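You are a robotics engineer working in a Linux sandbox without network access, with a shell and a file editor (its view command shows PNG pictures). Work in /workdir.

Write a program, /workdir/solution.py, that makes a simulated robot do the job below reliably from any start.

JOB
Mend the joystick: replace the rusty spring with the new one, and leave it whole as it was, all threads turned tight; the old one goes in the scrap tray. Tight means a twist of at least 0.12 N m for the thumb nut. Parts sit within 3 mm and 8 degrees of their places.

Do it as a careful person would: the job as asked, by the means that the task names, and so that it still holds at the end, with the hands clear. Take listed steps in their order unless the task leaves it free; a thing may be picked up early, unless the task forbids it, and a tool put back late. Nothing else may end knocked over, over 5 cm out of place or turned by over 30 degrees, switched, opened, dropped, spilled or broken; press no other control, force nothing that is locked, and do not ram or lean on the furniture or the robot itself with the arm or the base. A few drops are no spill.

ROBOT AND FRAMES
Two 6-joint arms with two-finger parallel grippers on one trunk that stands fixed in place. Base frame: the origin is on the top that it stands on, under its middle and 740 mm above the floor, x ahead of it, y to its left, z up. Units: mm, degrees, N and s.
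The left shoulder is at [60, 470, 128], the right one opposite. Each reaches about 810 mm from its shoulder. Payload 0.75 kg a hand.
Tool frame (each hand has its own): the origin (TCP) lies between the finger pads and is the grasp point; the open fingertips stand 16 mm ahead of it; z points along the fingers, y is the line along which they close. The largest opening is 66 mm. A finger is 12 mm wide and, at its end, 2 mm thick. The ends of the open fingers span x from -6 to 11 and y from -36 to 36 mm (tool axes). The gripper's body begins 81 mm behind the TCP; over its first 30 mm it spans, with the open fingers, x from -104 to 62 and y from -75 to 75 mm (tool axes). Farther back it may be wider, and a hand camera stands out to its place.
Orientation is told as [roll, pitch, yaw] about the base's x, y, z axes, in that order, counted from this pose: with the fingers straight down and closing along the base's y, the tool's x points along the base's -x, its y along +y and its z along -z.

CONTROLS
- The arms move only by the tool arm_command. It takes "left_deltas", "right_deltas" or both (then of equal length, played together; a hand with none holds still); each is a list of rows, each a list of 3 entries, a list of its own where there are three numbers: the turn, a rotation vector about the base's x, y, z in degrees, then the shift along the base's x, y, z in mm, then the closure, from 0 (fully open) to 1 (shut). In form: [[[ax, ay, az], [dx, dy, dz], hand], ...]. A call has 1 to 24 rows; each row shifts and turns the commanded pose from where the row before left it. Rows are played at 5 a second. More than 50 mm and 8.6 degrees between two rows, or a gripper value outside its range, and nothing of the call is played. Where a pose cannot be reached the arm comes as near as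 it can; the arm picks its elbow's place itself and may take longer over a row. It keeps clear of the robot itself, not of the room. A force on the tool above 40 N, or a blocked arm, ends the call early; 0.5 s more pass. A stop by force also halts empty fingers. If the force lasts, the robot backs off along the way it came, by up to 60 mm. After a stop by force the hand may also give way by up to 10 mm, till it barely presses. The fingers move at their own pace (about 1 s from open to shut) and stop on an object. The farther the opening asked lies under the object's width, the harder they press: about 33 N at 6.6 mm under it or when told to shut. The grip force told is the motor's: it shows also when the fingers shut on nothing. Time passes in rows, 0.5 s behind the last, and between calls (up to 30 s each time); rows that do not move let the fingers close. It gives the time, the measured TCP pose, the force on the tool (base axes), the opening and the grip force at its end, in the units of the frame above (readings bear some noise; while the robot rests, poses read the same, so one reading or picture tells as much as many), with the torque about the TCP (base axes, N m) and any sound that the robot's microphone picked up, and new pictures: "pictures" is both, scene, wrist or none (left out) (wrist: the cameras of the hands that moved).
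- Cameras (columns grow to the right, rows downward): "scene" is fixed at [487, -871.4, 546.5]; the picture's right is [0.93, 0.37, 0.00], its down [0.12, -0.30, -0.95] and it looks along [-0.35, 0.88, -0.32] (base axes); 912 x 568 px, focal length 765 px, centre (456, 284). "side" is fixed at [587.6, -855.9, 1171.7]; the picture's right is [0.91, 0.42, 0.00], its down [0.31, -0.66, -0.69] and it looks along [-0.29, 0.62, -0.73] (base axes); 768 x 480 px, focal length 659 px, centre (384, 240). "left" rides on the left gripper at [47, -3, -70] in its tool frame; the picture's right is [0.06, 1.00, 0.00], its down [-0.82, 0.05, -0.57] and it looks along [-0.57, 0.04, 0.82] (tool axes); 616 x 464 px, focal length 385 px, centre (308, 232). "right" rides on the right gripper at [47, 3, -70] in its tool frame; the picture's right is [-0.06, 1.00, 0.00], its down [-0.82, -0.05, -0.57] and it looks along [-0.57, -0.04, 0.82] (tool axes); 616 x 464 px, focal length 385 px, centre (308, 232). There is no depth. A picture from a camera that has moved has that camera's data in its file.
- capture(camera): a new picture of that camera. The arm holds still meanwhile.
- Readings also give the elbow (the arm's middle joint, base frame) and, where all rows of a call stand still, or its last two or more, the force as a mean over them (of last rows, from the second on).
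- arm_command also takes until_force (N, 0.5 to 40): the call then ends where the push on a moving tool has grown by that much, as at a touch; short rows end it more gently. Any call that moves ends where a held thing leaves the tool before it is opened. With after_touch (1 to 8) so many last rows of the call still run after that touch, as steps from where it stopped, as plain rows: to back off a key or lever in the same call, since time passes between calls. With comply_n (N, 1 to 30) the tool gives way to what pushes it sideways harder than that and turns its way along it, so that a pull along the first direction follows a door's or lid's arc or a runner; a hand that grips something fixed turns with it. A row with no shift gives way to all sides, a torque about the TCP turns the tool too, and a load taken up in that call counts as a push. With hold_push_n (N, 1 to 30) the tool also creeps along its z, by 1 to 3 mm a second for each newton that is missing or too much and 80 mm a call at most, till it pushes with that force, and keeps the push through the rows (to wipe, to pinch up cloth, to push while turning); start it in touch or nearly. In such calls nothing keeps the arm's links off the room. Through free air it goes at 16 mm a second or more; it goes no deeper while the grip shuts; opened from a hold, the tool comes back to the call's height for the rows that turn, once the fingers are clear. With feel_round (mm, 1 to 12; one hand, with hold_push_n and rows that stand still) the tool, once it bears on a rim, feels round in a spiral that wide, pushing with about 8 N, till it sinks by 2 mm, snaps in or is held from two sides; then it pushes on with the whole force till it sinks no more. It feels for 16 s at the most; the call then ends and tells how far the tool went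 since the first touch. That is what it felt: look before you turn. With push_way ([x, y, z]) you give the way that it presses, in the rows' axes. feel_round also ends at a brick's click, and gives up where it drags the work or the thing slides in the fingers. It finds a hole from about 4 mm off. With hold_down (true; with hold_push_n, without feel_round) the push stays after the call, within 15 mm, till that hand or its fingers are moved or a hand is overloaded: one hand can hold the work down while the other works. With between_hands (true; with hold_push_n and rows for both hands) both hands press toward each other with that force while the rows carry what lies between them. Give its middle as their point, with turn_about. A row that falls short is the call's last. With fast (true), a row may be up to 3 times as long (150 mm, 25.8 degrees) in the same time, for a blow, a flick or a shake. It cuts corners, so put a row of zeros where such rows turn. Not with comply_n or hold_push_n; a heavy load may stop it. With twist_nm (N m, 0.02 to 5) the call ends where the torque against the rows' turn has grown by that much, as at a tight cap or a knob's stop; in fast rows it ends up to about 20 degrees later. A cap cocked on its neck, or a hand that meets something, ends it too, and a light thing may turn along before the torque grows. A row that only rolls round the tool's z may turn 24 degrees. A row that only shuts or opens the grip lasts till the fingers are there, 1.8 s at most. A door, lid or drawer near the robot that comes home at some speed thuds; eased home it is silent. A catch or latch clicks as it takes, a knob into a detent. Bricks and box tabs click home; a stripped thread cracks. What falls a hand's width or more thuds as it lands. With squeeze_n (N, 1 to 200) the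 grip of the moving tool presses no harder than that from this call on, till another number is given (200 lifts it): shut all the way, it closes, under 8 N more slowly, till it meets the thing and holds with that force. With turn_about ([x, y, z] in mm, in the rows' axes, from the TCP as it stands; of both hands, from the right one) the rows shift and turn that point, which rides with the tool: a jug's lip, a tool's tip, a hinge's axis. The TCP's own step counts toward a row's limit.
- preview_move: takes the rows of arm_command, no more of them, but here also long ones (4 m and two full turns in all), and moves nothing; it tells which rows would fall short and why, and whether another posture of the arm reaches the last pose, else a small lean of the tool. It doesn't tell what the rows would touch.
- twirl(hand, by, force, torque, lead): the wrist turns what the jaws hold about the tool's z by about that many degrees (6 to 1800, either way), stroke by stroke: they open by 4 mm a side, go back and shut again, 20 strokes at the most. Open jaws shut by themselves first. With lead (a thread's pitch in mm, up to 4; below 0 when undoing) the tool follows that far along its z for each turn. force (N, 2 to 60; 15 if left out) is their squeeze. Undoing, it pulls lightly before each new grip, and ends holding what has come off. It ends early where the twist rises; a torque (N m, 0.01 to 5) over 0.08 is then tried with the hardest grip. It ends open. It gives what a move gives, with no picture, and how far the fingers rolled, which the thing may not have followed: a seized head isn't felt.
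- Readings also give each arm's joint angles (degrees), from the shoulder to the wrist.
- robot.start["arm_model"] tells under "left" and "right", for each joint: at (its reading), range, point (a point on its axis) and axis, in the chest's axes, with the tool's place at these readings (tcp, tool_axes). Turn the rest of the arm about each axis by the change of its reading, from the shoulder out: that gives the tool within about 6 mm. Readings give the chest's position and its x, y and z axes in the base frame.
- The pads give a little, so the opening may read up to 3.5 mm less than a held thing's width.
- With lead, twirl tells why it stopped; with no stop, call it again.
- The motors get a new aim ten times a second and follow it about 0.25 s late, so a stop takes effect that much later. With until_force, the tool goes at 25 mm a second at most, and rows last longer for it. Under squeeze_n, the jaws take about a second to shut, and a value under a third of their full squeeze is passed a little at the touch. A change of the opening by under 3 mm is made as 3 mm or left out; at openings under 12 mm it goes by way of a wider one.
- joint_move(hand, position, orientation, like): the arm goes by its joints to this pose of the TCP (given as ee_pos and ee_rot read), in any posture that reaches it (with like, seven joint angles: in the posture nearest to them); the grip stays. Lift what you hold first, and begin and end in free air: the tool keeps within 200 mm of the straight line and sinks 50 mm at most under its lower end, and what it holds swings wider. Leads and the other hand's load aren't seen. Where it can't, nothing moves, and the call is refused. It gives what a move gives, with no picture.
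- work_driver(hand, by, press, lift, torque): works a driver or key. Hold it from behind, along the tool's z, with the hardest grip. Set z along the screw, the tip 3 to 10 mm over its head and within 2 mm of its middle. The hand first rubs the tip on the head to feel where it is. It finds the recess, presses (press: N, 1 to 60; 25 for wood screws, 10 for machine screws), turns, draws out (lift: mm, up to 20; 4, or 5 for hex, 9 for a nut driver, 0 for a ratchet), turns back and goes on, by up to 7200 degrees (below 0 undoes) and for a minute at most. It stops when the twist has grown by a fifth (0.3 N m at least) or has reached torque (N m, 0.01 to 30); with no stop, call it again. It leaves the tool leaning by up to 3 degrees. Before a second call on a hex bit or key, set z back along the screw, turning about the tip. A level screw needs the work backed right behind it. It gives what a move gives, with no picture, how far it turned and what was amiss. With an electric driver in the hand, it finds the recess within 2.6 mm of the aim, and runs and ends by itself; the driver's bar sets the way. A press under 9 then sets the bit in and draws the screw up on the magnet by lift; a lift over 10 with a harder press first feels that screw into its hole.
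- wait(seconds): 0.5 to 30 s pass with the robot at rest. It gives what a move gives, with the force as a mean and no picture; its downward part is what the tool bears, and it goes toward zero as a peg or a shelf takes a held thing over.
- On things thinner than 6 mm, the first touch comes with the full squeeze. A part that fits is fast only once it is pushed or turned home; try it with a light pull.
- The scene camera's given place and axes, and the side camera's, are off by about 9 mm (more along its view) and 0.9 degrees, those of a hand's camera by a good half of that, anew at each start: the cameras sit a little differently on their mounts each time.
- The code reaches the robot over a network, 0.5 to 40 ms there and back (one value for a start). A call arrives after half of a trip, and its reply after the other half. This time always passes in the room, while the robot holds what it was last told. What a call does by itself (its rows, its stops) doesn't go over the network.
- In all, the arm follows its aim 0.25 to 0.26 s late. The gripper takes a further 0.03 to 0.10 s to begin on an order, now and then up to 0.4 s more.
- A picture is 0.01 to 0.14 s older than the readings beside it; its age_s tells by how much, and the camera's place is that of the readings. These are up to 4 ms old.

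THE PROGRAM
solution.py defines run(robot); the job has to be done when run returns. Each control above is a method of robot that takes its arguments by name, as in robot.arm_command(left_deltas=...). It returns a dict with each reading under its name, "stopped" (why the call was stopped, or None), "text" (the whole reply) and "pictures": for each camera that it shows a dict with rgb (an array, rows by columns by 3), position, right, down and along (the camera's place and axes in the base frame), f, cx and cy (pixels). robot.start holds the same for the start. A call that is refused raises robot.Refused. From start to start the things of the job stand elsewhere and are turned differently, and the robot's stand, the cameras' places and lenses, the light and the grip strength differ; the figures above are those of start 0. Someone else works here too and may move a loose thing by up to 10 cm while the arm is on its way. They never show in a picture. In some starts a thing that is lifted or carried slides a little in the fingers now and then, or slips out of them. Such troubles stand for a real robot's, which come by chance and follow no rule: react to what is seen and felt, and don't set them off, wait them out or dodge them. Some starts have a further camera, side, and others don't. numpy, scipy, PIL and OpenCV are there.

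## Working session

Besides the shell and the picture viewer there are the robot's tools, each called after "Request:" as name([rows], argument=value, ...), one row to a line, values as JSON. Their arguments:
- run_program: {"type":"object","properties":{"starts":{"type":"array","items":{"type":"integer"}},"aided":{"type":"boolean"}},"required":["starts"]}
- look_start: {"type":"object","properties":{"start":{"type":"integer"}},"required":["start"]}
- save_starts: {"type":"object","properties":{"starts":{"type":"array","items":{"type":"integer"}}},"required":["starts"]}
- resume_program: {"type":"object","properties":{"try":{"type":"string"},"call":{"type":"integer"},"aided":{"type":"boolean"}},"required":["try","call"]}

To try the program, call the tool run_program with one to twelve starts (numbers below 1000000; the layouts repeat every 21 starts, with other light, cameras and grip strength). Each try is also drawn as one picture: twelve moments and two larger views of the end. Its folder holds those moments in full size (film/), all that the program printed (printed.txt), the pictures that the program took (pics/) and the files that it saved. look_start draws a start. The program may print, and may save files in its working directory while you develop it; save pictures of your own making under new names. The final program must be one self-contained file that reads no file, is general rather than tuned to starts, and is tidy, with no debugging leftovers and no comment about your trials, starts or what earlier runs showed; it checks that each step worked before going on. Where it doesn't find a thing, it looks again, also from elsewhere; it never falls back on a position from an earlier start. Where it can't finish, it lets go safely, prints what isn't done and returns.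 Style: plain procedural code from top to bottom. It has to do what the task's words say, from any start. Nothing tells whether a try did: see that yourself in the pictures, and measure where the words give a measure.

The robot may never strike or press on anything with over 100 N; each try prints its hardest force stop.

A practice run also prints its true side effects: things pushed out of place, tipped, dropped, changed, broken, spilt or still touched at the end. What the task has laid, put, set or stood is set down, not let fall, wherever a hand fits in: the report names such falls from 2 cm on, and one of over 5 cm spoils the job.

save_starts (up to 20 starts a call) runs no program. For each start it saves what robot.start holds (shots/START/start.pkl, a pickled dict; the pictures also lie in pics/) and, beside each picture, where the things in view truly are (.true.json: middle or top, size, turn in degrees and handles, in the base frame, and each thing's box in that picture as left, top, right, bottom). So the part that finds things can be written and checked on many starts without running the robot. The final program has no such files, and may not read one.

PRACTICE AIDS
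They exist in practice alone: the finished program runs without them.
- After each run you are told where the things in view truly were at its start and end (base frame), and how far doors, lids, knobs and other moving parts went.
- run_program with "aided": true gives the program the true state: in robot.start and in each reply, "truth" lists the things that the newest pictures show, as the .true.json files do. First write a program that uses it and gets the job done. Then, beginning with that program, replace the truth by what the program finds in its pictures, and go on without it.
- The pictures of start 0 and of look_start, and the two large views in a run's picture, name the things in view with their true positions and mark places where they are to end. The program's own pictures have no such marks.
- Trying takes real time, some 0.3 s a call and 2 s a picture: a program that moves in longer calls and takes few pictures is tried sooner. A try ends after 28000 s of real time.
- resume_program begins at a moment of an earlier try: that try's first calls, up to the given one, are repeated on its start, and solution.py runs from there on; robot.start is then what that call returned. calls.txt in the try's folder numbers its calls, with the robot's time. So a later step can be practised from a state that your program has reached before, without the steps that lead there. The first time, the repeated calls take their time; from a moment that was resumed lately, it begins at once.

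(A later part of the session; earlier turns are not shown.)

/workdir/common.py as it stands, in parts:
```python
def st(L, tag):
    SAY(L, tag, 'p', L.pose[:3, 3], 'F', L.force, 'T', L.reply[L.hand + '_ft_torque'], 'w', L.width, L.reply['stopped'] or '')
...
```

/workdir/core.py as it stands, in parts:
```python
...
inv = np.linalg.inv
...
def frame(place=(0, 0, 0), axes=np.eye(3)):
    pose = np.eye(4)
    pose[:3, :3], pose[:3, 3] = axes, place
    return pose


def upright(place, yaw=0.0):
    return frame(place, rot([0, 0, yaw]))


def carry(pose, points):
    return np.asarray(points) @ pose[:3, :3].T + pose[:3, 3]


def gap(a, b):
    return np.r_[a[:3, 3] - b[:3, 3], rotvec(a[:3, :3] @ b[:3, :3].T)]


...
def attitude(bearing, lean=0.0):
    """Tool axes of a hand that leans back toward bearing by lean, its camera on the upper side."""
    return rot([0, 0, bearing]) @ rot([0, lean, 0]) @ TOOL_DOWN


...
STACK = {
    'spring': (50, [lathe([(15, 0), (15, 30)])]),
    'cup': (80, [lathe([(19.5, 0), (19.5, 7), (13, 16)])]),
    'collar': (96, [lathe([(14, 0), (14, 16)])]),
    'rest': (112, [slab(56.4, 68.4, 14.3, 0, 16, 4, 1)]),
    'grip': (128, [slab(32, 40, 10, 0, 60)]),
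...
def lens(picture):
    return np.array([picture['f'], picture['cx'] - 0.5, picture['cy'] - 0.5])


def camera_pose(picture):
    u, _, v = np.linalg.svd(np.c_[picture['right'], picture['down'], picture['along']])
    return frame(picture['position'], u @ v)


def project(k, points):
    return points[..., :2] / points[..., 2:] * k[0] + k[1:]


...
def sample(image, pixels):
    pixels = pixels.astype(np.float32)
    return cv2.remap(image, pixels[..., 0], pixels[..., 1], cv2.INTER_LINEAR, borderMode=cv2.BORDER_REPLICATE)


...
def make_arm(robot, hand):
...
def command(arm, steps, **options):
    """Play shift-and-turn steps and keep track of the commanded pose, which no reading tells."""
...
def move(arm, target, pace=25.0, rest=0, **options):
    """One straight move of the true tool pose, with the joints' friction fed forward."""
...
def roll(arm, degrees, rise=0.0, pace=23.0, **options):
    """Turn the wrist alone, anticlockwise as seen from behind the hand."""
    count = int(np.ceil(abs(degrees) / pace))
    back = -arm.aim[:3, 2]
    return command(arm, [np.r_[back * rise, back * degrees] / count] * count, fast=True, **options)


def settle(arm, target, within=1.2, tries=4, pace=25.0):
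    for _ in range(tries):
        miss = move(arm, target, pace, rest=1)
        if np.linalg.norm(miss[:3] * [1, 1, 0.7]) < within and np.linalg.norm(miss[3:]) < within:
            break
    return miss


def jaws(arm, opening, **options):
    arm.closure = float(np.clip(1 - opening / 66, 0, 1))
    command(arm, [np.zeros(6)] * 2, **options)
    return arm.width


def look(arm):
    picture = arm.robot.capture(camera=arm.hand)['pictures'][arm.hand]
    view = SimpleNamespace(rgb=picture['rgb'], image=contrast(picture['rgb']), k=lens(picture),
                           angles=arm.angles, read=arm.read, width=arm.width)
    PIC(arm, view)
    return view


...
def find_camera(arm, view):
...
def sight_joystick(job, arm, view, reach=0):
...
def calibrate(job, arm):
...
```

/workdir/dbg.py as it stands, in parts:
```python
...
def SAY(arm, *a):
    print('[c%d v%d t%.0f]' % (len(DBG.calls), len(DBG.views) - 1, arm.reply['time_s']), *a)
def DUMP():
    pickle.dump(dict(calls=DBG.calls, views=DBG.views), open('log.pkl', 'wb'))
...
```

```bash
cd /workdir && cat dbg.py common.py body.py mk.sh mont.py; ls runs; ls runs/008* | head -50
```

```text
import pickle
np.set_printoptions(linewidth=200, suppress=True, precision=1)
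DBG = SimpleNamespace(calls=[], views=[], tag='', n=0)
def LOG(arm, reply):
    DBG.calls.append(dict(hand=arm.hand, tag=DBG.tag, pose=arm.pose, **{k: v for k, v in reply.items() if k not in ('pictures', 'arm_model')}))
def PIC(arm, view):
    DBG.views.append(dict(hand=arm.hand, tag=DBG.tag, rgb=view.rgb, k=view.k, angles=view.angles, read=view.read, width=view.width, pose=arm.pose, camera=arm.camera, call=len(DBG.calls)))
    cv2.imwrite('v%03d.png' % (len(DBG.views) - 1), view.rgb[:, :, ::-1])
def SAY(arm, *a):
    print('[c%d v%d t%.0f]' % (len(DBG.calls), len(DBG.views) - 1, arm.reply['time_s']), *a)
def DUMP():
    pickle.dump(dict(calls=DBG.calls, views=DBG.views), open('log.pkl', 'wb'))
def TRUTH(arm, *names):
    t = arm.reply.get('truth')
    if t:
        t = t['things'] if isinstance(t, dict) else t
        return [(x['name'], x.get('centre'), x['yaw'], x.get('tilt')) for x in t if any(n in x['name'] for n in names)]

def st(L, tag):
    SAY(L, tag, 'p', L.pose[:3, 3], 'F', L.force, 'T', L.reply[L.hand + '_ft_torque'], 'w', L.width, L.reply['stopped'] or '')
def extra(L):
    print('   ', [l for l in L.reply['text'].split('\n') if not l.startswith(('left_', 'right_', 'chest', 'time_s', 'truth', 'left joints'))])
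def run(robot):
    try: main(robot)
    finally: DUMP()
def calib(robot, J):
    L = make_arm(robot, 'left')
    job = SimpleNamespace(joystick=J, parts=list(STACK))
    def at(p, b, lean=0): return frame(job.joystick[:3, 3] + p, attitude(b, lean))
    for i, (p, b, l) in enumerate([([0, 0, 320], -60, 0), ([0, 0, 320], 0, 0), ([40, 0, 280], 0, 45), ([0, 0, 320], 70, 0), ([0, 60, 290], 90, 55), ([0, 70, 200], 90, 60), ([0, 60, 300], 90, 50)]):
        move(L, at(p, b, l), rest=3)
        v = look(L)
        if i == 0: print('fingers', find_camera(L, v), gap(L.camera, L.told_camera))
        pose, q, _ = sight_joystick(job, L, v, 50 if i < 3 else 20)
        before = gap(L.pose @ L.camera @ pose @ frame([0, 0, 200]), job.joystick @ frame([0, 0, 200]))
        L.sightings.append((v, pose)); res = calibrate(job, L)
        print(i, 'q %.2f' % q, before, 'offs', L.offsets, 'J', gap(job.joystick, J), 'cam', gap(L.camera, L.finger_camera))
    print(res[15:].reshape(-1, 6))
    return L, job, at
def main(robot):
    L, job, at = calib(robot, upright([150, 100, 0], -90))
    def down(p, b=0, lean=0, n=5):
        move(L, frame(p, attitude(b, lean)), pace=4, until_force=n); st(L, 'down')
    move(L, at([0, 0, 300], 0)); jaws(L, 40)
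    settle(L, at([0, 0, 280], 0))
    settle(L, at([0, 0, 257], 0), pace=8)
    jaws(L, 0); st(L, 'cap')
    move(L, at([0, 0, 295], 0), pace=3, rest=1); st(L, 'pull'); extra(L)
    job.parts.remove('cap')
    move(L, frame([200, 230, 295], attitude(0))); move(L, frame([200, 230, 40], attitude(0)), rest=2)
    down([200, 230, 10]); jaws(L, 40); move(L, frame([200, 230, 60], attitude(0)), rest=2)
    move(L, frame([200, 230, 295], attitude(0)))
    settle(L, at([0, 0, 290], 0))
    roll(L, -235); st(L, 'rolled'); print(L.angles, gap(L.pose, at([0, 0, 290], -235)))
    z = 242
    for k in range(8):
        print(settle(L, at([0, 0, z], -235), pace=8))
        jaws(L, 0); st(L, 'grip')
        for i in range(4 if k == 0 else 1):
            roll(L, 80 if k == 0 else 320); st(L, 'turn'); extra(L)
        jaws(L, 32)
        command(L, [np.zeros(6)], pictures='scene'); print(TRUTH(L, 'nut', 'base', 'head'))
        look(L)
        roll(L, -320)
cat core.py dbg.py common.py body.py > solution.py
import sys, cv2, numpy as np
# usage: mont.py out ncols scale files...
out=sys.argv[1]; nc=int(sys.argv[2]); sc=float(sys.argv[3]); fs=sys.argv[4:]
ims=[cv2.imread(f) for f in fs]
h,w=ims[0].shape[:2]; w=int(w*sc); h=int(h*sc)
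o=[]
for f,i in zip(fs,ims):
    i=cv2.resize(i,(w,h),interpolation=cv2.INTER_AREA if sc<1 else cv2.INTER_CUBIC)
    cv2.putText(i,f.split('/')[-1][:-4],(3,14),0,0.45,(0,255,255),1); o.append(i)
while len(o)%nc: o.append(np.zeros_like(o[0]))
cv2.imwrite(out,np.vstack([np.hstack(o[i:i+nc]) for i in range(0,len(o),nc)]))
003_start1
004_start1
004_start12
005_start1
005_start12
006_start1
006_start12
007_start1
008_start1
calls.txt
film
film.png
log.pkl
pics
printed.txt
solution.py
v000.png
v001.png
v002.png
v003.png
v004.png
v005.png
v006.png
v007.png
v008.png
v009.png
v010.png
v011.png
v012.png
v013.png
v014.png
```

```bash
cd /workdir && cat runs/008_start1/printed.txt | cut -c1-260; tail -20 runs/008_start1/calls.txt | cut -c1-200
```

```text
fingers 0.8387096774193549 [-2.2  4.6  4.4 -0.  -0.1  0.1]
0 q 0.97 [-5.2 -7.5 -3.1 -1.   0.3 -2.5] offs [-0.  -0.4 -0.1 -0.6  1.3  0. ] J [-3.8  0.6  0.   0.   0.  -2.3] cam [-0.1 -0.1 -0.1 -0.1  0.1 -0. ]
1 q 0.89 [ 0.4 -0.4 -0.2 -0.4  0.2  0. ] offs [ 0.  -0.4 -0.  -0.5  1.5  0.1] J [-3.9  1.9  0.   0.   0.  -2.2] cam [ 0.3  0.1  0.  -0.1 -0.1 -0. ]
2 q 0.85 [-1.1 -1.2  0.3 -1.7  0.2  0.8] offs [ 0.  -0.  -0.6 -0.5  1.8  2.3] J [-3.8  0.3  0.   0.   0.   0.2] cam [ 0.6 -0.3 -0.  -0.  -0.2 -0.2]
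3 q 0.96 [ 0.5  0.  -0.3 -0.2 -0.3  0.2] offs [-0.   0.  -0.6 -0.4  1.8  2.2] J [-4.   0.3  0.   0.   0.   0.1] cam [ 0.7 -0.3 -0.1 -0.1 -0.3 -0.2]
4 q 0.94 [ 0.4 -1.2  0.5 -0.4 -0.1 -0. ] offs [ 0.  -0.  -0.5 -0.4  1.7  2.2] J [-3.8  0.3  0.   0.   0.   0.2] cam [ 0.8 -0.3 -0.6 -0.1 -0.4 -0.2]
5 q 0.86 [ 0.5 -0.1  1.1 -0.4 -0.  -0. ] offs [ 0.  -0.1 -0.3 -0.5  1.6  2.3] J [-3.8  0.8  0.   0.   0.   0.2] cam [ 0.9 -0.1 -0.8 -0.1 -0.4 -0.2]
6 q 0.94 [-0.4 -0.4 -1.1 -0.1 -0.  -0.1] offs [ 0.  -0.  -0.4 -0.5  1.7  2.3] J [-3.7  0.4  0.   0.   0.   0.2] cam [ 1.  -0.1 -0.9 -0.1 -0.4 -0.2]
[[-0.2 -0.4  0.2 -0.2 -0.5 -0.4]
 [-0.1  0.2 -0.1  0.3 -0.5 -0.2]
 [ 0.2  0.2  0.2  0.1  0.3  0.2]
 [-0.2  0.3 -0.3  0.3 -1.1  0.6]
 [ 0.3 -0.2 -0.5 -0.7 -0.2  0.1]
 [ 0.5  0.2  1.1 -1.2 -0.2  0. ]
 [-0.4 -0.4 -1.1 -0.2 -0.1 -0.3]]
[c14 v6 t32] cap p [146.  100.5 256.9] F [ 2.  -6.5  0.3] T [-0.01, 0.05, -0.13] w 16.9 
[c15 v6 t36] pull p [146.1 103.1 296.4] F [-1.5  9.6 -7.1] T [-0.09, 0.0, -0.08] w 16.9 
    ['heard: pop']
[c18 v6 t43] down p [201.4 229.9  19.8] F [ 0.4 -0.4  1. ] T [-0.08, 0.04, -0.06] w 16.9 stopped in row 7 (left hand): the force on the tool changed by as much as was asked; the commanded pose now lies on the row's line, as far along as the tool got
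[c26 v6 t56] rolled p [146.6 105.4 290.2] F [-1.6  7.2 -6.4] T [-0.1, 0.07, 0.06] w 40.0 
[  76.1    5.3   71.9    1.4  102.7 -160. ] [0.3 5.  0.2 0.9 1.2 0.8]
[ 0.4  0.7  0.4 -0.   0.2  0.8]
[c29 v6 t60] grip p [146.9 100.3 242. ] F [ 2.6 -9.7  4.7] T [0.09, -0.05, 0.01] w 19.6 
[c30 v6 t61] turn p [147.9 103.  242. ] F [ 2.6 -6.6  4.7] T [0.31, -0.06, -0.14] w 19.3 
    []
[c31 v6 t63] turn p [145.3 104.  242.3] F [ 1.2 -4.3  5.7] T [0.37, 0.03, -0.13] w 19.3 
    []
[c32 v6 t64] turn p [143.7 102.  242.4] F [-1.3 -0.1 -0.4] T [0.39, -0.04, -0.09] w 19.3 
    []
[c33 v6 t66] turn p [145.4  99.9 242.6] F [-1.   2.4 -2.1] T [-0.33, -0.12, -0.09] w 19.3 
    []
[('stick head', [148.0, 102.0, 204.0], -90.0, 0), ('thumb nut', [150.0, 101.0, 230.0], -142.0, 0), ('joystick base', [150.0, 101.0, 123.0], -90.0, 0)]
[ 1.   0.3  0.2  0.1 -0.1  0.1]
[c41 v7 t76] grip p [146.5 101.1 241.8] F [ 0.6 -5.  -1. ] T [0.07, -0.09, 0.11] w 19.7 
[c42 v7 t79] turn p [145.5 101.2 242.3] F [-2.   3.8 -0.8] T [-0.24, -0.23, -0.08] w 19.7 
    []
[('stick head', [148.0, 101.0, 204.0], -90.0, 0), ('thumb nut', [150.0, 101.0, 230.0], 178.0, 0), ('joystick base', [150.0, 101.0, 123.0], -90.0, 0)]
[-0.7  0.1  0.9  0.1 -0.1 -0.2]
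[c50 v8 t90] grip p [146.8 100.6 241.1] F [ 1.9 -8.2  2.3] T [0.0, -0.07, 0.12] w 19.5 
[c51 v8 t93] turn p [145.8 100.7 241.9] F [-1.5  0.3 -0.7] T [-0.17, -0.23, -0.09] w 19.3 
    []
[('stick head', [148.0, 102.0, 204.0], -90.0, 0), ('thumb nut', [150.0, 101.0, 231.0], 134.0, 0), ('joystick base', [150.0, 101.0, 123.0], -90.0, 0)]
[ 0.1 -0.1  0.2  0.  -0.  -0.1]
[c59 v9 t104] grip p [146.3 100.9 242.2] F [  2.5 -10.5   5.2] T [0.18, 0.0, -0.11] w 19.5 
[c60 v9 t107] turn p [145.5 101.5 243.1] F [-1.5  0.5 -1.5] T [-0.18, -0.13, -0.11] w 19.5 
    []
[('stick head', [148.0, 102.0, 204.0], -90.0, 0), ('thumb nut', [150.0, 101.0, 232.0], 103.0, 0), ('joystick base', [150.0, 101.0, 123.0], -90.0, 0)]
[-0.5 -0.7  0.6 -0.1 -0.3 -0.2]
[c68 v10 t118] grip p [146.2 101.1 241.6] F [  3.  -11.2   3.8] T [0.06, -0.01, -0.07] w 19.5 
[c69 v10 t121] turn p [145.5 101.4 242.4] F [-1.6  0.7 -0.1] T [-0.26, -0.06, -0.11] w 19.5 
    []
[('stick head', [148.0, 102.0, 204.0], -90.0, 0), ('thumb nut', [150.0, 101.0, 233.0], 71.0, 0), ('joystick base', [150.0, 101.0, 123.0], -90.0, 0)]
[-0.5  0.1  0.2 -0.  -0.2 -0.2]
[c77 v11 t131] grip p [147.  100.2 241.8] F [ 2.3 -9.5  3.1] T [-0.04, 0.11, -0.05] w 19.5 
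[c78 v11 t135] turn p [145.3 100.7 242.4] F [-1.1 -0.4 -0.4] T [-0.1, -0.23, -0.09] w 19.5 
    []
[('stick head', [148.0, 102.0, 204.0], -90.0, 0), ('thumb nut', [150.0, 102.0, 234.0], 37.0, 0), ('joystick base', [150.0, 102.0, 123.0], -90.0, 0)]
[ 0.3  0.5  0.9 -0.1 -0.  -0.2]
[c86 v12 t145] grip p [146.6 100.6 241.4] F [ 2.5 -9.3  4.4] T [0.09, -0.02, -0.09] w 19.7 
[c87 v12 t149] turn p [145.4 101.2 244. ] F [-1.3  2.7 -7.3] T [-0.29, -0.02, -0.05] w 19.7 
    []
[('stick head', [148.0, 102.0, 204.0], -90.0, 0), ('thumb nut', [150.0, 101.0, 235.0], 5.0, 0), ('joystick base', [150.0, 102.0, 123.0], -90.0, 0)]
[-0.5 -0.4  0.9 -0.2  0.3 -0.1]
[c95 v13 t160] grip p [146.7 100.9 241.1] F [ 1.5 -8.9  3.6] T [0.09, 0.06, -0.09] w 19.7 
[c96 v13 t163] turn p [145.6 101.2 242.6] F [-0.1  1.9 -0.8] T [0.04, 0.07, -0.07] w 19.7 
    []
[('stick head', [148.0, 102.0, 204.0], -90.0, 0), ('thumb nut', [150.0, 101.0, 235.0], -29.0, 0), ('joystick base', [150.0, 102.0, 123.0], -90.0, 0)]
94 141.2 s arm_command
95 142.4 s arm_command
96 143.3 s arm_command
97 144.3 s arm_command
98 145.4 s arm_command
99 148.8 s arm_command
100 150.3 s arm_command
101 151.1 s arm_command
102 151.2 s capture
103 154.5 s arm_command
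104 155.5 s arm_command
105 156.4 s arm_command
106 157.4 s arm_command
107 158.3 s arm_command
108 159.5 s arm_command
109 162.8 s arm_command
110 164.0 s arm_command
111 164.7 s arm_command
112 164.8 s capture
113 168.2 s arm_command
```

View /workdir/runs/008_start1/film.png

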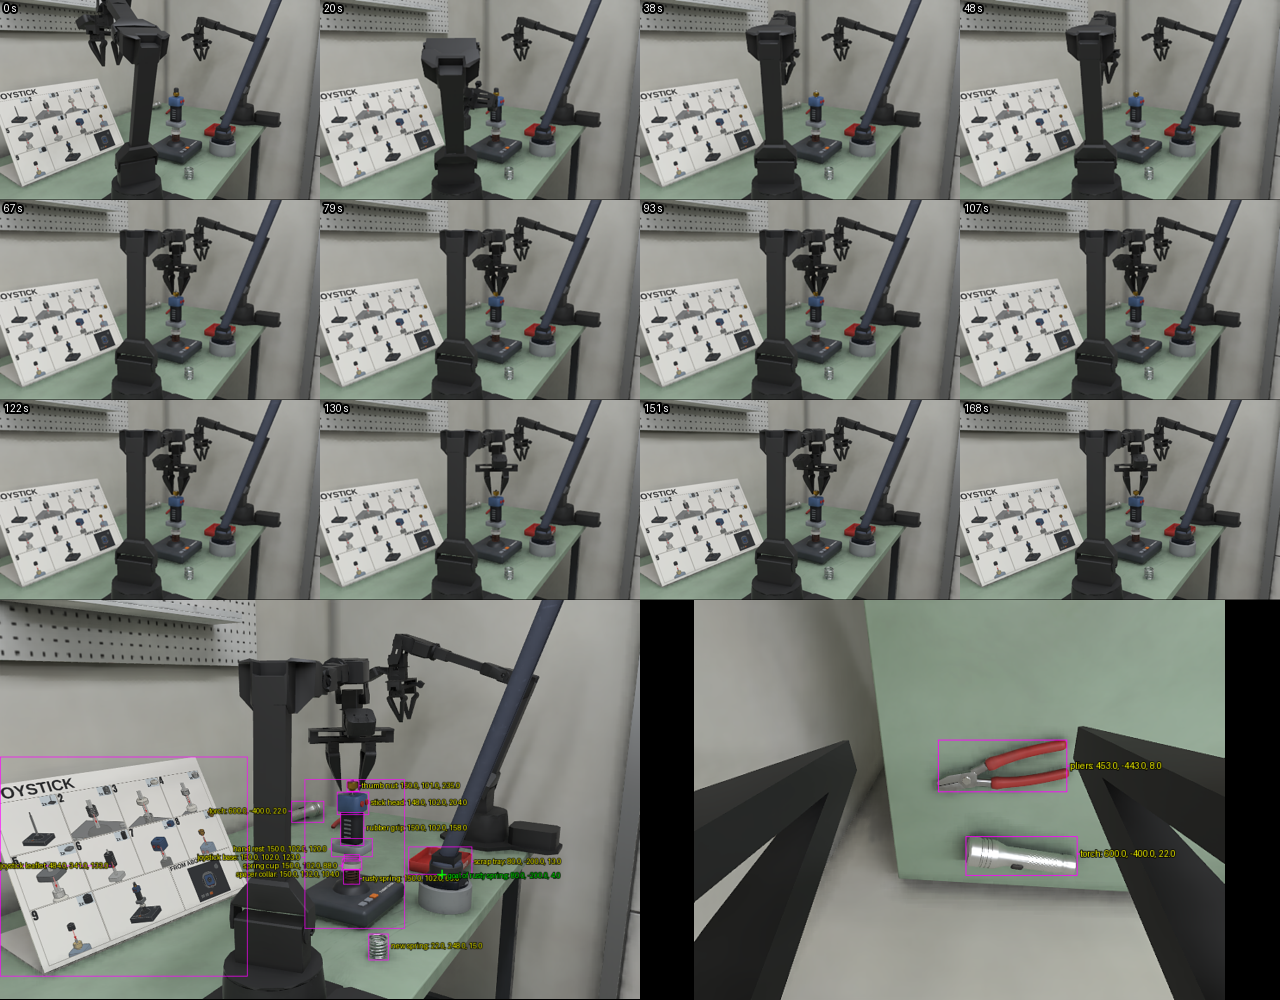

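```bash
cd /workdir && ls runs/008_start1/film runs/008_start1/pics | head -40; python3 - <<'E'
import json,glob,numpy as np
for s in range(21):
    j=json.load(open(glob.glob(f'shots/{s}/pics/*scene.json')[0]))
    k=json.load(open(glob.glob(f'shots/{s}/pics/*side.json')[0]))
    print(s,j.get('position'),np.round(j.get('along'),2),k.get('position'))
E
```

```text
runs/008_start1/film:
00_0s.png
01_20s.png
02_38s.png
03_48s.png
04_67s.png
05_79s.png
06_93s.png
07_107s.png
08_122s.png
09_130s.png
10_151s.png
11_168s.png

runs/008_start1/pics:
000_left.json
000_left.png
000_right.json
000_right.png
000_scene.json
000_scene.png
000_side.json
000_side.png
002_left.json
002_left.png
005_left.json
005_left.png
007_left.json
007_left.png
010_left.json
010_left.png
012_left.json
012_left.png
015_left.json
015_left.png
017_left.json
017_left.png
052_scene.json
052_scene.png
053_left.json
0 [487.0, -871.4, 546.5] [-0.35  0.88 -0.32] [587.6, -855.9, 1171.7]
1 [-321.4, 970.4, 426.8] [ 0.52 -0.83 -0.2 ] [-304.7, 939.4, 1237.7]
2 [-313.0, 969.5, 654.7] [ 0.48 -0.77 -0.42] [350.9, -532.9, 1122.4]
3 [-497.9, 1055.3, 462.8] [ 0.62 -0.75 -0.22] [-237.7, 699.2, 1155.9]
4 [-268.6, 1007.3, 591.6] [ 0.42 -0.81 -0.41] [320.5, -523.6, 1080.5]
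5 [-593.5, 787.2, 439.0] [ 0.71 -0.68 -0.21] [-343.1, 1129.4, 940.4]
6 [-323.5, 953.6, 495.7] [ 0.55 -0.8  -0.26] [393.2, 910.5, 776.7]
7 [-314.6, 870.4, 395.1] [ 0.5  -0.85 -0.17] [-391.6, -580.9, 925.6]
8 [-685.8, 657.7, 480.4] [ 0.79 -0.56 -0.25] [-233.5, -608.1, 999.5]
9 [875.8, -570.1, 650.4] [-0.69  0.58 -0.43] [-52.9, 714.6, 868.7]
10 [-654.1, 1122.4, 533.1] [ 0.61 -0.76 -0.23] [-612.2, 410.2, 872.2]
11 [-704.9, -568.2, 601.5] [ 0.72  0.6  -0.36] [292.7, 1306.1, 963.2]
12 [-489.2, 1028.7, 422.0] [ 0.63 -0.76 -0.18] [-539.7, 1065.5, 1145.8]
13 [-433.7, 1309.0, 647.9] [ 0.42 -0.85 -0.32] [-520.9, 737.6, 822.1]
14 [-529.6, 700.6, 606.7] [ 0.67 -0.62 -0.41] [359.4, 1100.9, 995.1]
15 [-622.8, 650.5, 459.8] [ 0.78 -0.6  -0.2 ] [-239.1, -628.1, 939.9]
16 [-341.7, 1078.6, 499.0] [ 0.51 -0.82 -0.27] [-499.6, 1096.1, 1130.5]
17 [-447.3, 792.2, 446.5] [ 0.63 -0.75 -0.22] [-582.1, 1302.3, 1167.5]
18 [-748.3, 641.6, 422.6] [ 0.84 -0.51 -0.19] [-342.4, -576.7, 982.4]
19 [-433.7, 948.2, 670.4] [ 0.57 -0.7  -0.42] [-477.0, -558.5, 952.8]
20 [-652.7, 667.9, 602.1] [ 0.77 -0.54 -0.34] [41.9, 807.3, 942.7]
```

```bash
cd /workdir
cat > body.py <<'E'
def main(robot):
    L = make_arm(robot, 'left')
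    R = make_arm(robot, 'right')
    def shot(n):
        p = robot.capture(camera='scene')['pictures']['scene']
        pickle.dump(dict(p=p, read=L.read, width=L.width), open('hand%d.pkl' % n, 'wb'))
        cv2.imwrite('hand%d.png' % n, p['rgb'][:, :, ::-1])
    P = np.array([-60, 760, 300.])
    move(L, frame([226, 500, 380], attitude(0)))
    move(L, frame([200, 750, 350], attitude(30)))
    move(L, frame([0, 800, 300], attitude(50)), rest=3); st(L, 'a'); shot(0)
    roll(L, -90); jaws(L, 66); st(L, 'a'); shot(1)
    roll(L, 180); jaws(L, 66); st(L, 'a'); shot(2)
    roll(L, 90); jaws(L, 66); st(L, 'a'); shot(3)
E
sh mk.sh
```

```text
(no output)
```

Request:
run_program(starts=[1])

```text
start 1: the program ran to its end; ended at 16 s after 13 calls; force stops 0; side effects: none; picture: runs/009_start1/film.png
truly, at the start (base frame, mm): new spring middle [22.0, 248.0, 15.0], turned -38.0 degrees; spring cup middle [150.0, 100.0, 88.0], turned -90.0 degrees; spacer collar middle [150.0, 100.0, 104.0], turned -90.0 degrees; hand rest middle [150.0, 100.0, 120.0], turned -90.0 degrees; rubber grip middle [150.0, 100.0, 158.0], turned -90.0 degrees; stick head middle [148.0, 100.0, 204.0], turned -90.0 degrees; thumb nut middle [150.0, 100.0, 229.0], turned -90.0 degrees; end cap middle [150.0, 100.0, 246.0], turned -90.0 degrees; rusty spring middle [150.0, 100.0, 65.0], turned -90.0 degrees; scrap top [80.0, -200.0, 4.0], turned -90.0 degrees; pliers middle [453.0, -443.0, 8.0], turned -75.0 degrees; joystick leaflet middle [484.0, 341.0, 133.0], turned -96.0 degrees; torch middle [600.0, -400.0, 22.0], turned -100.0 degrees; joystick base middle [150.0, 100.0, 123.0], turned -90.0 degrees
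truly, at the end (base frame, mm): new spring middle [22.0, 248.0, 15.0], turned -38.0 degrees; spring cup middle [150.0, 100.0, 88.0], turned -90.0 degrees; spacer collar middle [150.0, 100.0, 104.0], turned -90.0 degrees; hand rest middle [150.0, 100.0, 120.0], turned -90.0 degrees; rubber grip middle [150.0, 100.0, 158.0], turned -90.0 degrees; stick head middle [148.0, 100.0, 204.0], turned -90.0 degrees; thumb nut middle [150.0, 100.0, 229.0], turned -90.0 degrees; end cap middle [150.0, 100.0, 246.0], turned -90.0 degrees; rusty spring middle [150.0, 100.0, 65.0], turned -90.0 degrees; scrap top [80.0, -200.0, 4.0], turned -90.0 degrees; pliers middle [453.0, -443.0, 8.0], turned -75.0 degrees; torch middle [600.0, -400.0, 22.0], turned -100.0 degrees
[c5 v-1 t8] a p [ -0.8 803.9 299.3] F [ 3.  -7.5 -7.1] T [0.11, 0.05, 0.1] w 65.9 
[c7 v-1 t10] a p [ -0.7 804.9 299.3] F [ 1.1 -1.8 -2. ] T [0.03, 0.02, 0.09] w 65.9 
[c9 v-1 t13] a p [ -0.9 804.  299.1] F [ 1.8 -5.1 -4.9] T [0.1, 0.0, -0.14] w 65.9 
[c11 v-1 t16] a p [ -1.4 805.2 299.5] F [ 1.  -2.3 -3. ] T [0.11, 0.04, -0.06] w 65.9
```

```bash
cd /workdir && python3 mont.py tmp/m.png 2 0.8 runs/009_start1/hand?.png
```

```text
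(no output)
```

View /workdir/tmp/m.png

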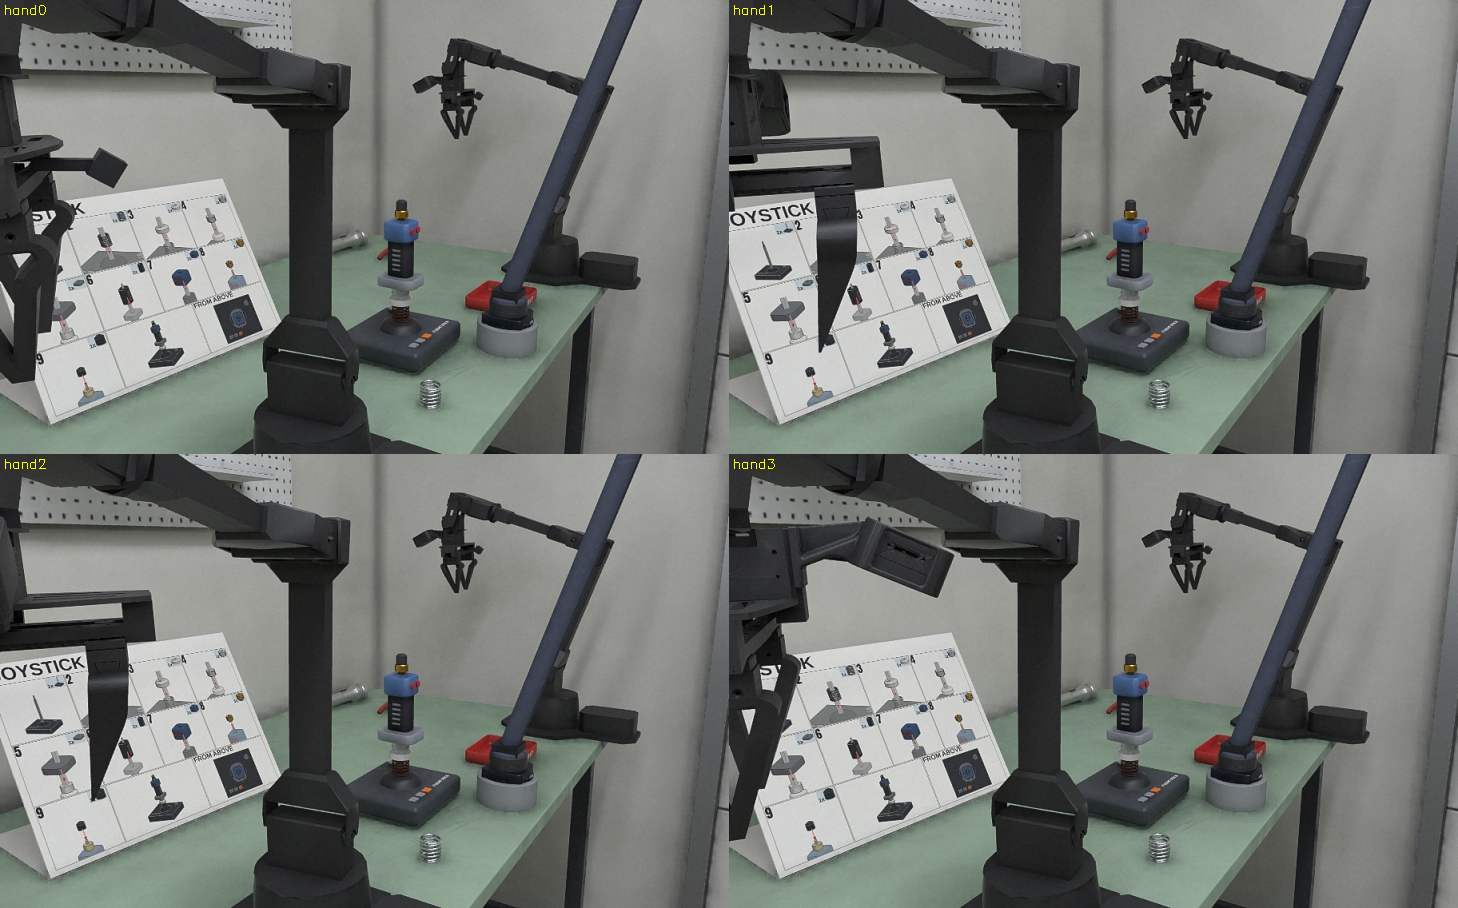

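```bash
cd /workdir && python3 - <<'E'
s=open('body.py').read()
s=s.replace("    move(L, frame([0, 800, 300], attitude(50)), rest=3)","    move(L, frame([0, 800, 300], attitude(50)))\n    move(L, frame([-140, 690, 270], attitude(32)), rest=3)")
open('body.py','w').write(s)
E
sh mk.sh
```

```text
(no output)
```

Request:
run_program(starts=[1])

```text
start 1: the program ran to its end; ended at 18 s after 14 calls; force stops 0; side effects: none; picture: runs/010_start1/film.png
truly, at the start (base frame, mm): new spring middle [22.0, 248.0, 15.0], turned -38.0 degrees; spring cup middle [150.0, 100.0, 88.0], turned -90.0 degrees; spacer collar middle [150.0, 100.0, 104.0], turned -90.0 degrees; hand rest middle [150.0, 100.0, 120.0], turned -90.0 degrees; rubber grip middle [150.0, 100.0, 158.0], turned -90.0 degrees; stick head middle [148.0, 100.0, 204.0], turned -90.0 degrees; thumb nut middle [150.0, 100.0, 229.0], turned -90.0 degrees; end cap middle [150.0, 100.0, 246.0], turned -90.0 degrees; rusty spring middle [150.0, 100.0, 65.0], turned -90.0 degrees; scrap top [80.0, -200.0, 4.0], turned -90.0 degrees; pliers middle [453.0, -443.0, 8.0], turned -75.0 degrees; joystick leaflet middle [484.0, 341.0, 133.0], turned -96.0 degrees; torch middle [600.0, -400.0, 22.0], turned -100.0 degrees; joystick base middle [150.0, 100.0, 123.0], turned -90.0 degrees
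truly, at the end (base frame, mm): new spring middle [22.0, 248.0, 15.0], turned -38.0 degrees; spring cup middle [150.0, 100.0, 88.0], turned -90.0 degrees; hand rest middle [150.0, 100.0, 120.0], turned -90.0 degrees; rubber grip middle [150.0, 100.0, 158.0], turned -90.0 degrees; stick head middle [148.0, 100.0, 204.0], turned -90.0 degrees; thumb nut middle [150.0, 100.0, 229.0], turned -90.0 degrees; end cap middle [150.0, 100.0, 246.0], turned -90.0 degrees; rusty spring middle [150.0, 100.0, 65.0], turned -90.0 degrees; scrap top [80.0, -200.0, 4.0], turned -90.0 degrees; pliers middle [453.0, -443.0, 8.0], turned -75.0 degrees; torch middle [600.0, -400.0, 22.0], turned -100.0 degrees
[c6 v-1 t10] a p [-143.7  692.6  271.1] F [-4.8  5.9  3.9] T [-0.08, 0.05, 0.1] w 65.9 
[c8 v-1 t12] a p [-142.6  692.6  270.9] F [-1.2  2.3 -0.6] T [0.12, 0.01, 0.1] w 65.9 
[c10 v-1 t16] a p [-142.8  692.4  270.9] F [-4.7  3.6  3.7] T [-0.08, 0.01, -0.06] w 65.9 
[c12 v-1 t18] a p [-142.1  692.7  270.9] F [-1.5  0.8 -0.7] T [0.04, 0.12, -0.08] w 65.9
```

```bash
cd /workdir && cat > tmp/h.py <<'E'
import pickle,sys
sys.path.insert(0,'/workdir')
exec(open('/workdir/core.py').read())
ims=[]
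for n in (0,1,3):
    d=pickle.load(open(f'/workdir/runs/010_start1/hand{n}.pkl','rb'))
    p=d['p']; k=lens(p); T=inv(camera_pose(p))@d['read']
    im=(255*(p['rgb']/255.)**0.5).astype(np.uint8)[:,:,::-1]
    # rectify on tool plane
    s=2.0
    u,v=np.meshgrid(np.arange(-130,130,1/s),np.arange(-230,40,1/s))
    pts=np.stack([u,0*u,v],-1) if n!=1 else np.stack([0*u,u,v],-1)
    px=project(k,carry(T,pts))
    o=sample(np.ascontiguousarray(im),px)
    for g in range(-120,130,20):
        cv2.line(o,(int((g+130)*s),0),(int((g+130)*s),8),(0,0,255)); cv2.putText(o,str(g),(int((g+130)*s)-10,20),0,0.3,(0,0,255))
    for g in range(-220,40,20):
        cv2.line(o,(0,int((g+230)*s)),(8,int((g+230)*s)),(0,0,255)); cv2.putText(o,str(g),(10,int((g+230)*s)+3),0,0.3,(0,0,255))
    ims.append(o)
cv2.imwrite('/workdir/tmp/m.png',np.hstack(ims))
E
python3 tmp/h.py
```

```text
(no output)
```

View /workdir/tmp/m.png

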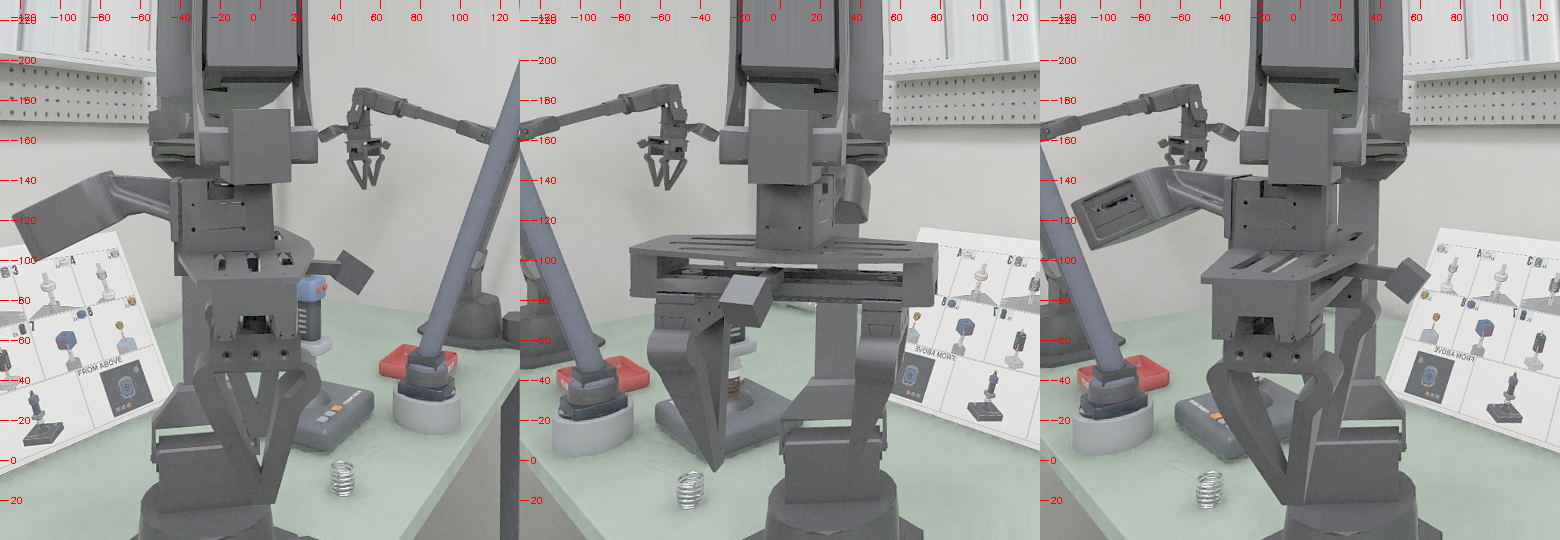

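```bash
cd /workdir
cat > common.py <<'E'

def st(L, tag):
    SAY(L, tag, 'p', L.pose[:3, 3], 'F', L.force, 'T', L.reply[L.hand + '_ft_torque'], 'w', L.width, (L.reply['stopped'] or '')[:90], [l for l in L.reply['text'].split('\n') if l.startswith('heard')] or '')
def extra(L):
    print('   ', [l for l in L.reply['text'].split('\n') if not l.startswith(('left_', 'right_', 'chest', 'time_s', 'truth', 'left joints'))])
class Counted:
    def __init__(s, robot): s.r = robot; s.n = 0; s.start = robot.start; s.Refused = robot.Refused
    def __getattr__(s, name):
        f = getattr(s.r, name)
        def g(*a, **k):
            r = f(*a, **k); s.n += 1
            return r
        return g
def SAVE(name, robot, job, *arms):
    for a in arms: a.robot = None
    pickle.dump((robot.n, job, arms), open('state_%s.pkl' % name, 'wb'))
    for a in arms: a.robot = robot
    print('CHECKPOINT', name, 'call', robot.n)
def LOAD(path, robot):
    robot.n, job, arms = pickle.load(open(path, 'rb'))
    for a in arms: a.robot = robot
    return (job,) + tuple(arms)
def run(robot):
    try: main(Counted(robot))
    finally: DUMP()
def tr(L, *names):
    p = L.robot.arm_command(**{L.hand + '_deltas': [[[0, 0, 0], [0, 0, 0], L.closure]]}, pictures='scene')
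    t = p.get('truth'); t = t['things'] if isinstance(t, dict) else t
    print('    truth', [(x['name'], x.get('centre'), x['yaw'], x.get('tilt')) for x in t if any(n in x['name'] for n in names)])
def calib(robot, J):
    L = make_arm(robot, 'left')
    job = SimpleNamespace(joystick=J, parts=list(STACK))
    def at(p, b, lean=0): return frame(job.joystick[:3, 3] + p, attitude(b, lean))
    for i, (p, b, l) in enumerate([([0, 0, 320], -60, 0), ([0, 0, 320], 0, 0), ([40, 0, 280], 0, 45), ([0, 0, 320], 70, 0), ([0, 60, 290], 90, 55), ([0, 70, 200], 90, 60), ([0, 60, 300], 90, 50)]):
        move(L, at(p, b, l), rest=3)
        v = look(L)
        if i == 0: print('fingers', find_camera(L, v), gap(L.camera, L.told_camera))
        pose, q, _ = sight_joystick(job, L, v, 50 if i < 3 else 20)
        before = gap(L.pose @ L.camera @ pose @ frame([0, 0, 200]), job.joystick @ frame([0, 0, 200]))
        L.sightings.append((v, pose)); res = calibrate(job, L)
    print(i, 'q %.2f' % q, before, 'offs', L.offsets, 'J', gap(job.joystick, J), 'cam', gap(L.camera, L.finger_camera))
    return L, job, at
E
cat > body.py <<'E'
def main(robot):
    L, job, at = calib(robot, upright([150, 100, 0], -90))
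    def down(p, b=0, lean=0, n=5):
        move(L, frame(p, attitude(b, lean)), pace=4, until_force=n); st(L, 'down')
    move(L, at([0, 0, 300], 0)); jaws(L, 40)
    settle(L, at([0, 0, 280], 0))
    settle(L, at([0, 0, 257], 0), pace=8)
    jaws(L, 0); st(L, 'cap')
    move(L, at([0, 0, 295], 0), pace=3, rest=1); st(L, 'pull')
    job.parts.remove('cap')
    move(L, frame([170, 300, 295], attitude(0))); move(L, frame([170, 300, 40], attitude(0)), rest=2)
    down([170, 300, 10]); jaws(L, 40); move(L, frame([170, 300, 60], attitude(0)), rest=2)
    move(L, frame([170, 300, 295], attitude(0)))
    settle(L, at([0, 0, 290], 0)); look(L)
    SAVE('cap', robot, job, L)
    roll(L, -235); st(L, 'rolled')
    z = 242
    for k in range(14):
        settle(L, at([0, 0, z], -235), pace=8)
        jaws(L, 0); st(L, 'grip')
        roll(L, 320, 0.9); st(L, 'turn')
        z += 0.8
        if k >= 6:
            a = L.pose[2, 3]
            command(L, [np.r_[0, 0, 2, 0, 0, 0]] * 3 + [np.zeros(6)]); st(L, 'tug')
            tr(L, 'nut', 'base', 'head')
            if L.pose[2, 3] - a > 30: break
            command(L, [np.r_[0, 0, -2, 0, 0, 0]] * 3 + [np.zeros(6)]); st(L, 'back')
        jaws(L, 32)
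        tr(L, 'nut', 'base', 'head')
        look(L)
        SAVE('nut%d' % k, robot, job, L)
        roll(L, -320)
E
sh mk.sh
```

```text
(no output)
```

Request:
run_program(starts=[1], aided=true)

```text
start 1: the program ran to its end; ended at 244 s after 176 calls; force stops 0; side effects: none; picture: runs/011_start1/film.png
truly, at the start (base frame, mm): new spring middle [22.0, 248.0, 15.0], turned -38.0 degrees; spring cup middle [150.0, 100.0, 88.0], turned -90.0 degrees; spacer collar middle [150.0, 100.0, 104.0], turned -90.0 degrees; hand rest middle [150.0, 100.0, 120.0], turned -90.0 degrees; rubber grip middle [150.0, 100.0, 158.0], turned -90.0 degrees; stick head middle [148.0, 100.0, 204.0], turned -90.0 degrees; thumb nut middle [150.0, 100.0, 229.0], turned -90.0 degrees; end cap middle [150.0, 100.0, 246.0], turned -90.0 degrees; rusty spring middle [150.0, 100.0, 65.0], turned -90.0 degrees; scrap top [80.0, -200.0, 4.0], turned -90.0 degrees; pliers middle [453.0, -443.0, 8.0], turned -75.0 degrees; joystick leaflet middle [484.0, 341.0, 133.0], turned -96.0 degrees; torch middle [600.0, -400.0, 22.0], turned -100.0 degrees; joystick base middle [150.0, 100.0, 123.0], turned -90.0 degrees
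truly, at the end (base frame, mm): new spring middle [22.0, 248.0, 15.0], turned -38.0 degrees; spring cup middle [145.0, 126.0, 88.0], turned -86.0 degrees; spacer collar middle [145.0, 126.0, 104.0], turned -86.0 degrees; hand rest middle [145.0, 126.0, 120.0], turned -87.0 degrees; rubber grip middle [145.0, 126.0, 158.0], turned -87.0 degrees; stick head middle [144.0, 126.0, 204.0], turned -87.0 degrees; thumb nut middle [145.0, 126.0, 235.0], turned -147.0 degrees; end cap middle [174.0, 299.0, 8.0], turned -90.0 degrees; rusty spring middle [145.0, 126.0, 65.0], turned -86.0 degrees; scrap top [80.0, -200.0, 4.0], turned -90.0 degrees; joystick base middle [145.0, 126.0, 123.0], turned -87.0 degrees; pliers middle [453.0, -443.0, 8.0], turned -75.0 degrees; scrap tray middle [80.0, -200.0, 13.0], turned -90.0 degrees; torch middle [600.0, -400.0, 22.0], turned -100.0 degrees; joystick leaflet middle [484.0, 341.0, 133.0], turned -96.0 degrees
k head', [144.0, 109.0, 204.0], -87.0, 0), ('thumb nut', [145.0, 109.0, 235.0], -96.0, 0), ('joystick base', [146.0, 109.0, 123.0], -87.0, 0)]
CHECKPOINT nut10 call 137
[c108 v18 t204] grip p [147.9 100.6 251. ] F [-0.7  3.3 -0.4] T [0.05, 0.05, -0.01] w 13.9  
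[c109 v18 t206] turn p [151.3  98.2 252.3] F [-1.6  0.7 -1.3] T [0.08, 0.06, 0.14] w 0.0 stopped in row 3 (left hand): the held thing left the tool; the commanded pose is now the  
[c110 v18 t207] tug p [151.1 100.4 256.4] F [-2.1  7.5 -6.2] T [-0.14, -0.02, 0.12] w 0.0  
    truth [('stick head', [144.0, 109.0, 204.0], -87.0, 0), ('thumb nut', [146.0, 109.0, 235.0], -135.0, 0), ('joystick base', [146.0, 109.0, 123.0], -87.0, 0)]
[c111 v18 t209] back p [151.9  98.1 255.5] F [ 0.9 -3.4  4.7] T [0.13, 0.04, 0.07] w 0.0  
    truth [('stick head', [144.0, 109.0, 204.0], -87.0, 0), ('thumb nut', [146.0, 109.0, 235.0], -132.0, 0), ('joystick base', [146.0, 109.0, 123.0], -87.0, 0)]
CHECKPOINT nut11 call 149
[c118 v19 t218] grip p [147.9 100.4 251.1] F [ 0.8  0.4 -0.7] T [0.08, -0.01, -0.01] w 13.4  
[c119 v19 t219] turn p [152.9 100.4 252.3] F [ 1.4 -0.5  0.3] T [0.06, -0.08, 0.03] w 0.0 stopped in row 3 (left hand): the held thing left the tool; the commanded pose is now the  
[c120 v19 t221] tug p [152.6 102.  257.3] F [-2.   6.9 -4.1] T [-0.03, -0.07, -0.01] w 0.0  
    truth [('stick head', [144.0, 109.0, 204.0], -87.0, 0), ('thumb nut', [146.0, 109.0, 235.0], -137.0, 0), ('joystick base', [146.0, 109.0, 123.0], -87.0, 0)]
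[c121 v19 t223] back p [153.3  99.4 255.5] F [ 1.2 -4.3  4.7] T [0.09, -0.05, 0.01] w 0.0  
    truth [('stick head', [144.0, 109.0, 204.0], -87.0, 0), ('thumb nut', [146.0, 109.0, 235.0], -137.0, 0), ('joystick base', [146.0, 109.0, 123.0], -87.0, 0)]
CHECKPOINT nut12 call 162
[c128 v20 t232] grip p [149.6  98.5 252.6] F [ 2.1 -6.2  3.3] T [0.12, -0.06, 0.05] w 0.0  
[c129 v20 t235] turn p [150.2  99.4 254.5] F [ 3.2 -5.3  5.4] T [0.11, -0.05, -0.06] w 0.0  
[c130 v20 t236] tug p [150.4 100.9 255.8] F [ 0.7  3.2 -7.1] T [-0.21, 0.02, -0.06] w 0.0  
    truth [('stick head', [144.0, 109.0, 204.0], -87.0, 0), ('thumb nut', [146.0, 109.0, 235.0], -175.0, 0), ('joystick base', [146.0, 109.0, 123.0], -87.0, 0)]
[c131 v20 t238] back p [150.2  99.6 254.8] F [ 3.4 -9.9  7.6] T [0.07, 0.09, -0.09] w 0.0  
    truth [('stick head', [139.0, 112.0, 204.0], -86.0, 0), ('thumb nut', [141.0, 113.0, 235.0], -179.0, 0), ('joystick base', [141.0, 113.0, 123.0], -86.0, 0)]
CHECKPOINT nut13 call 175
```

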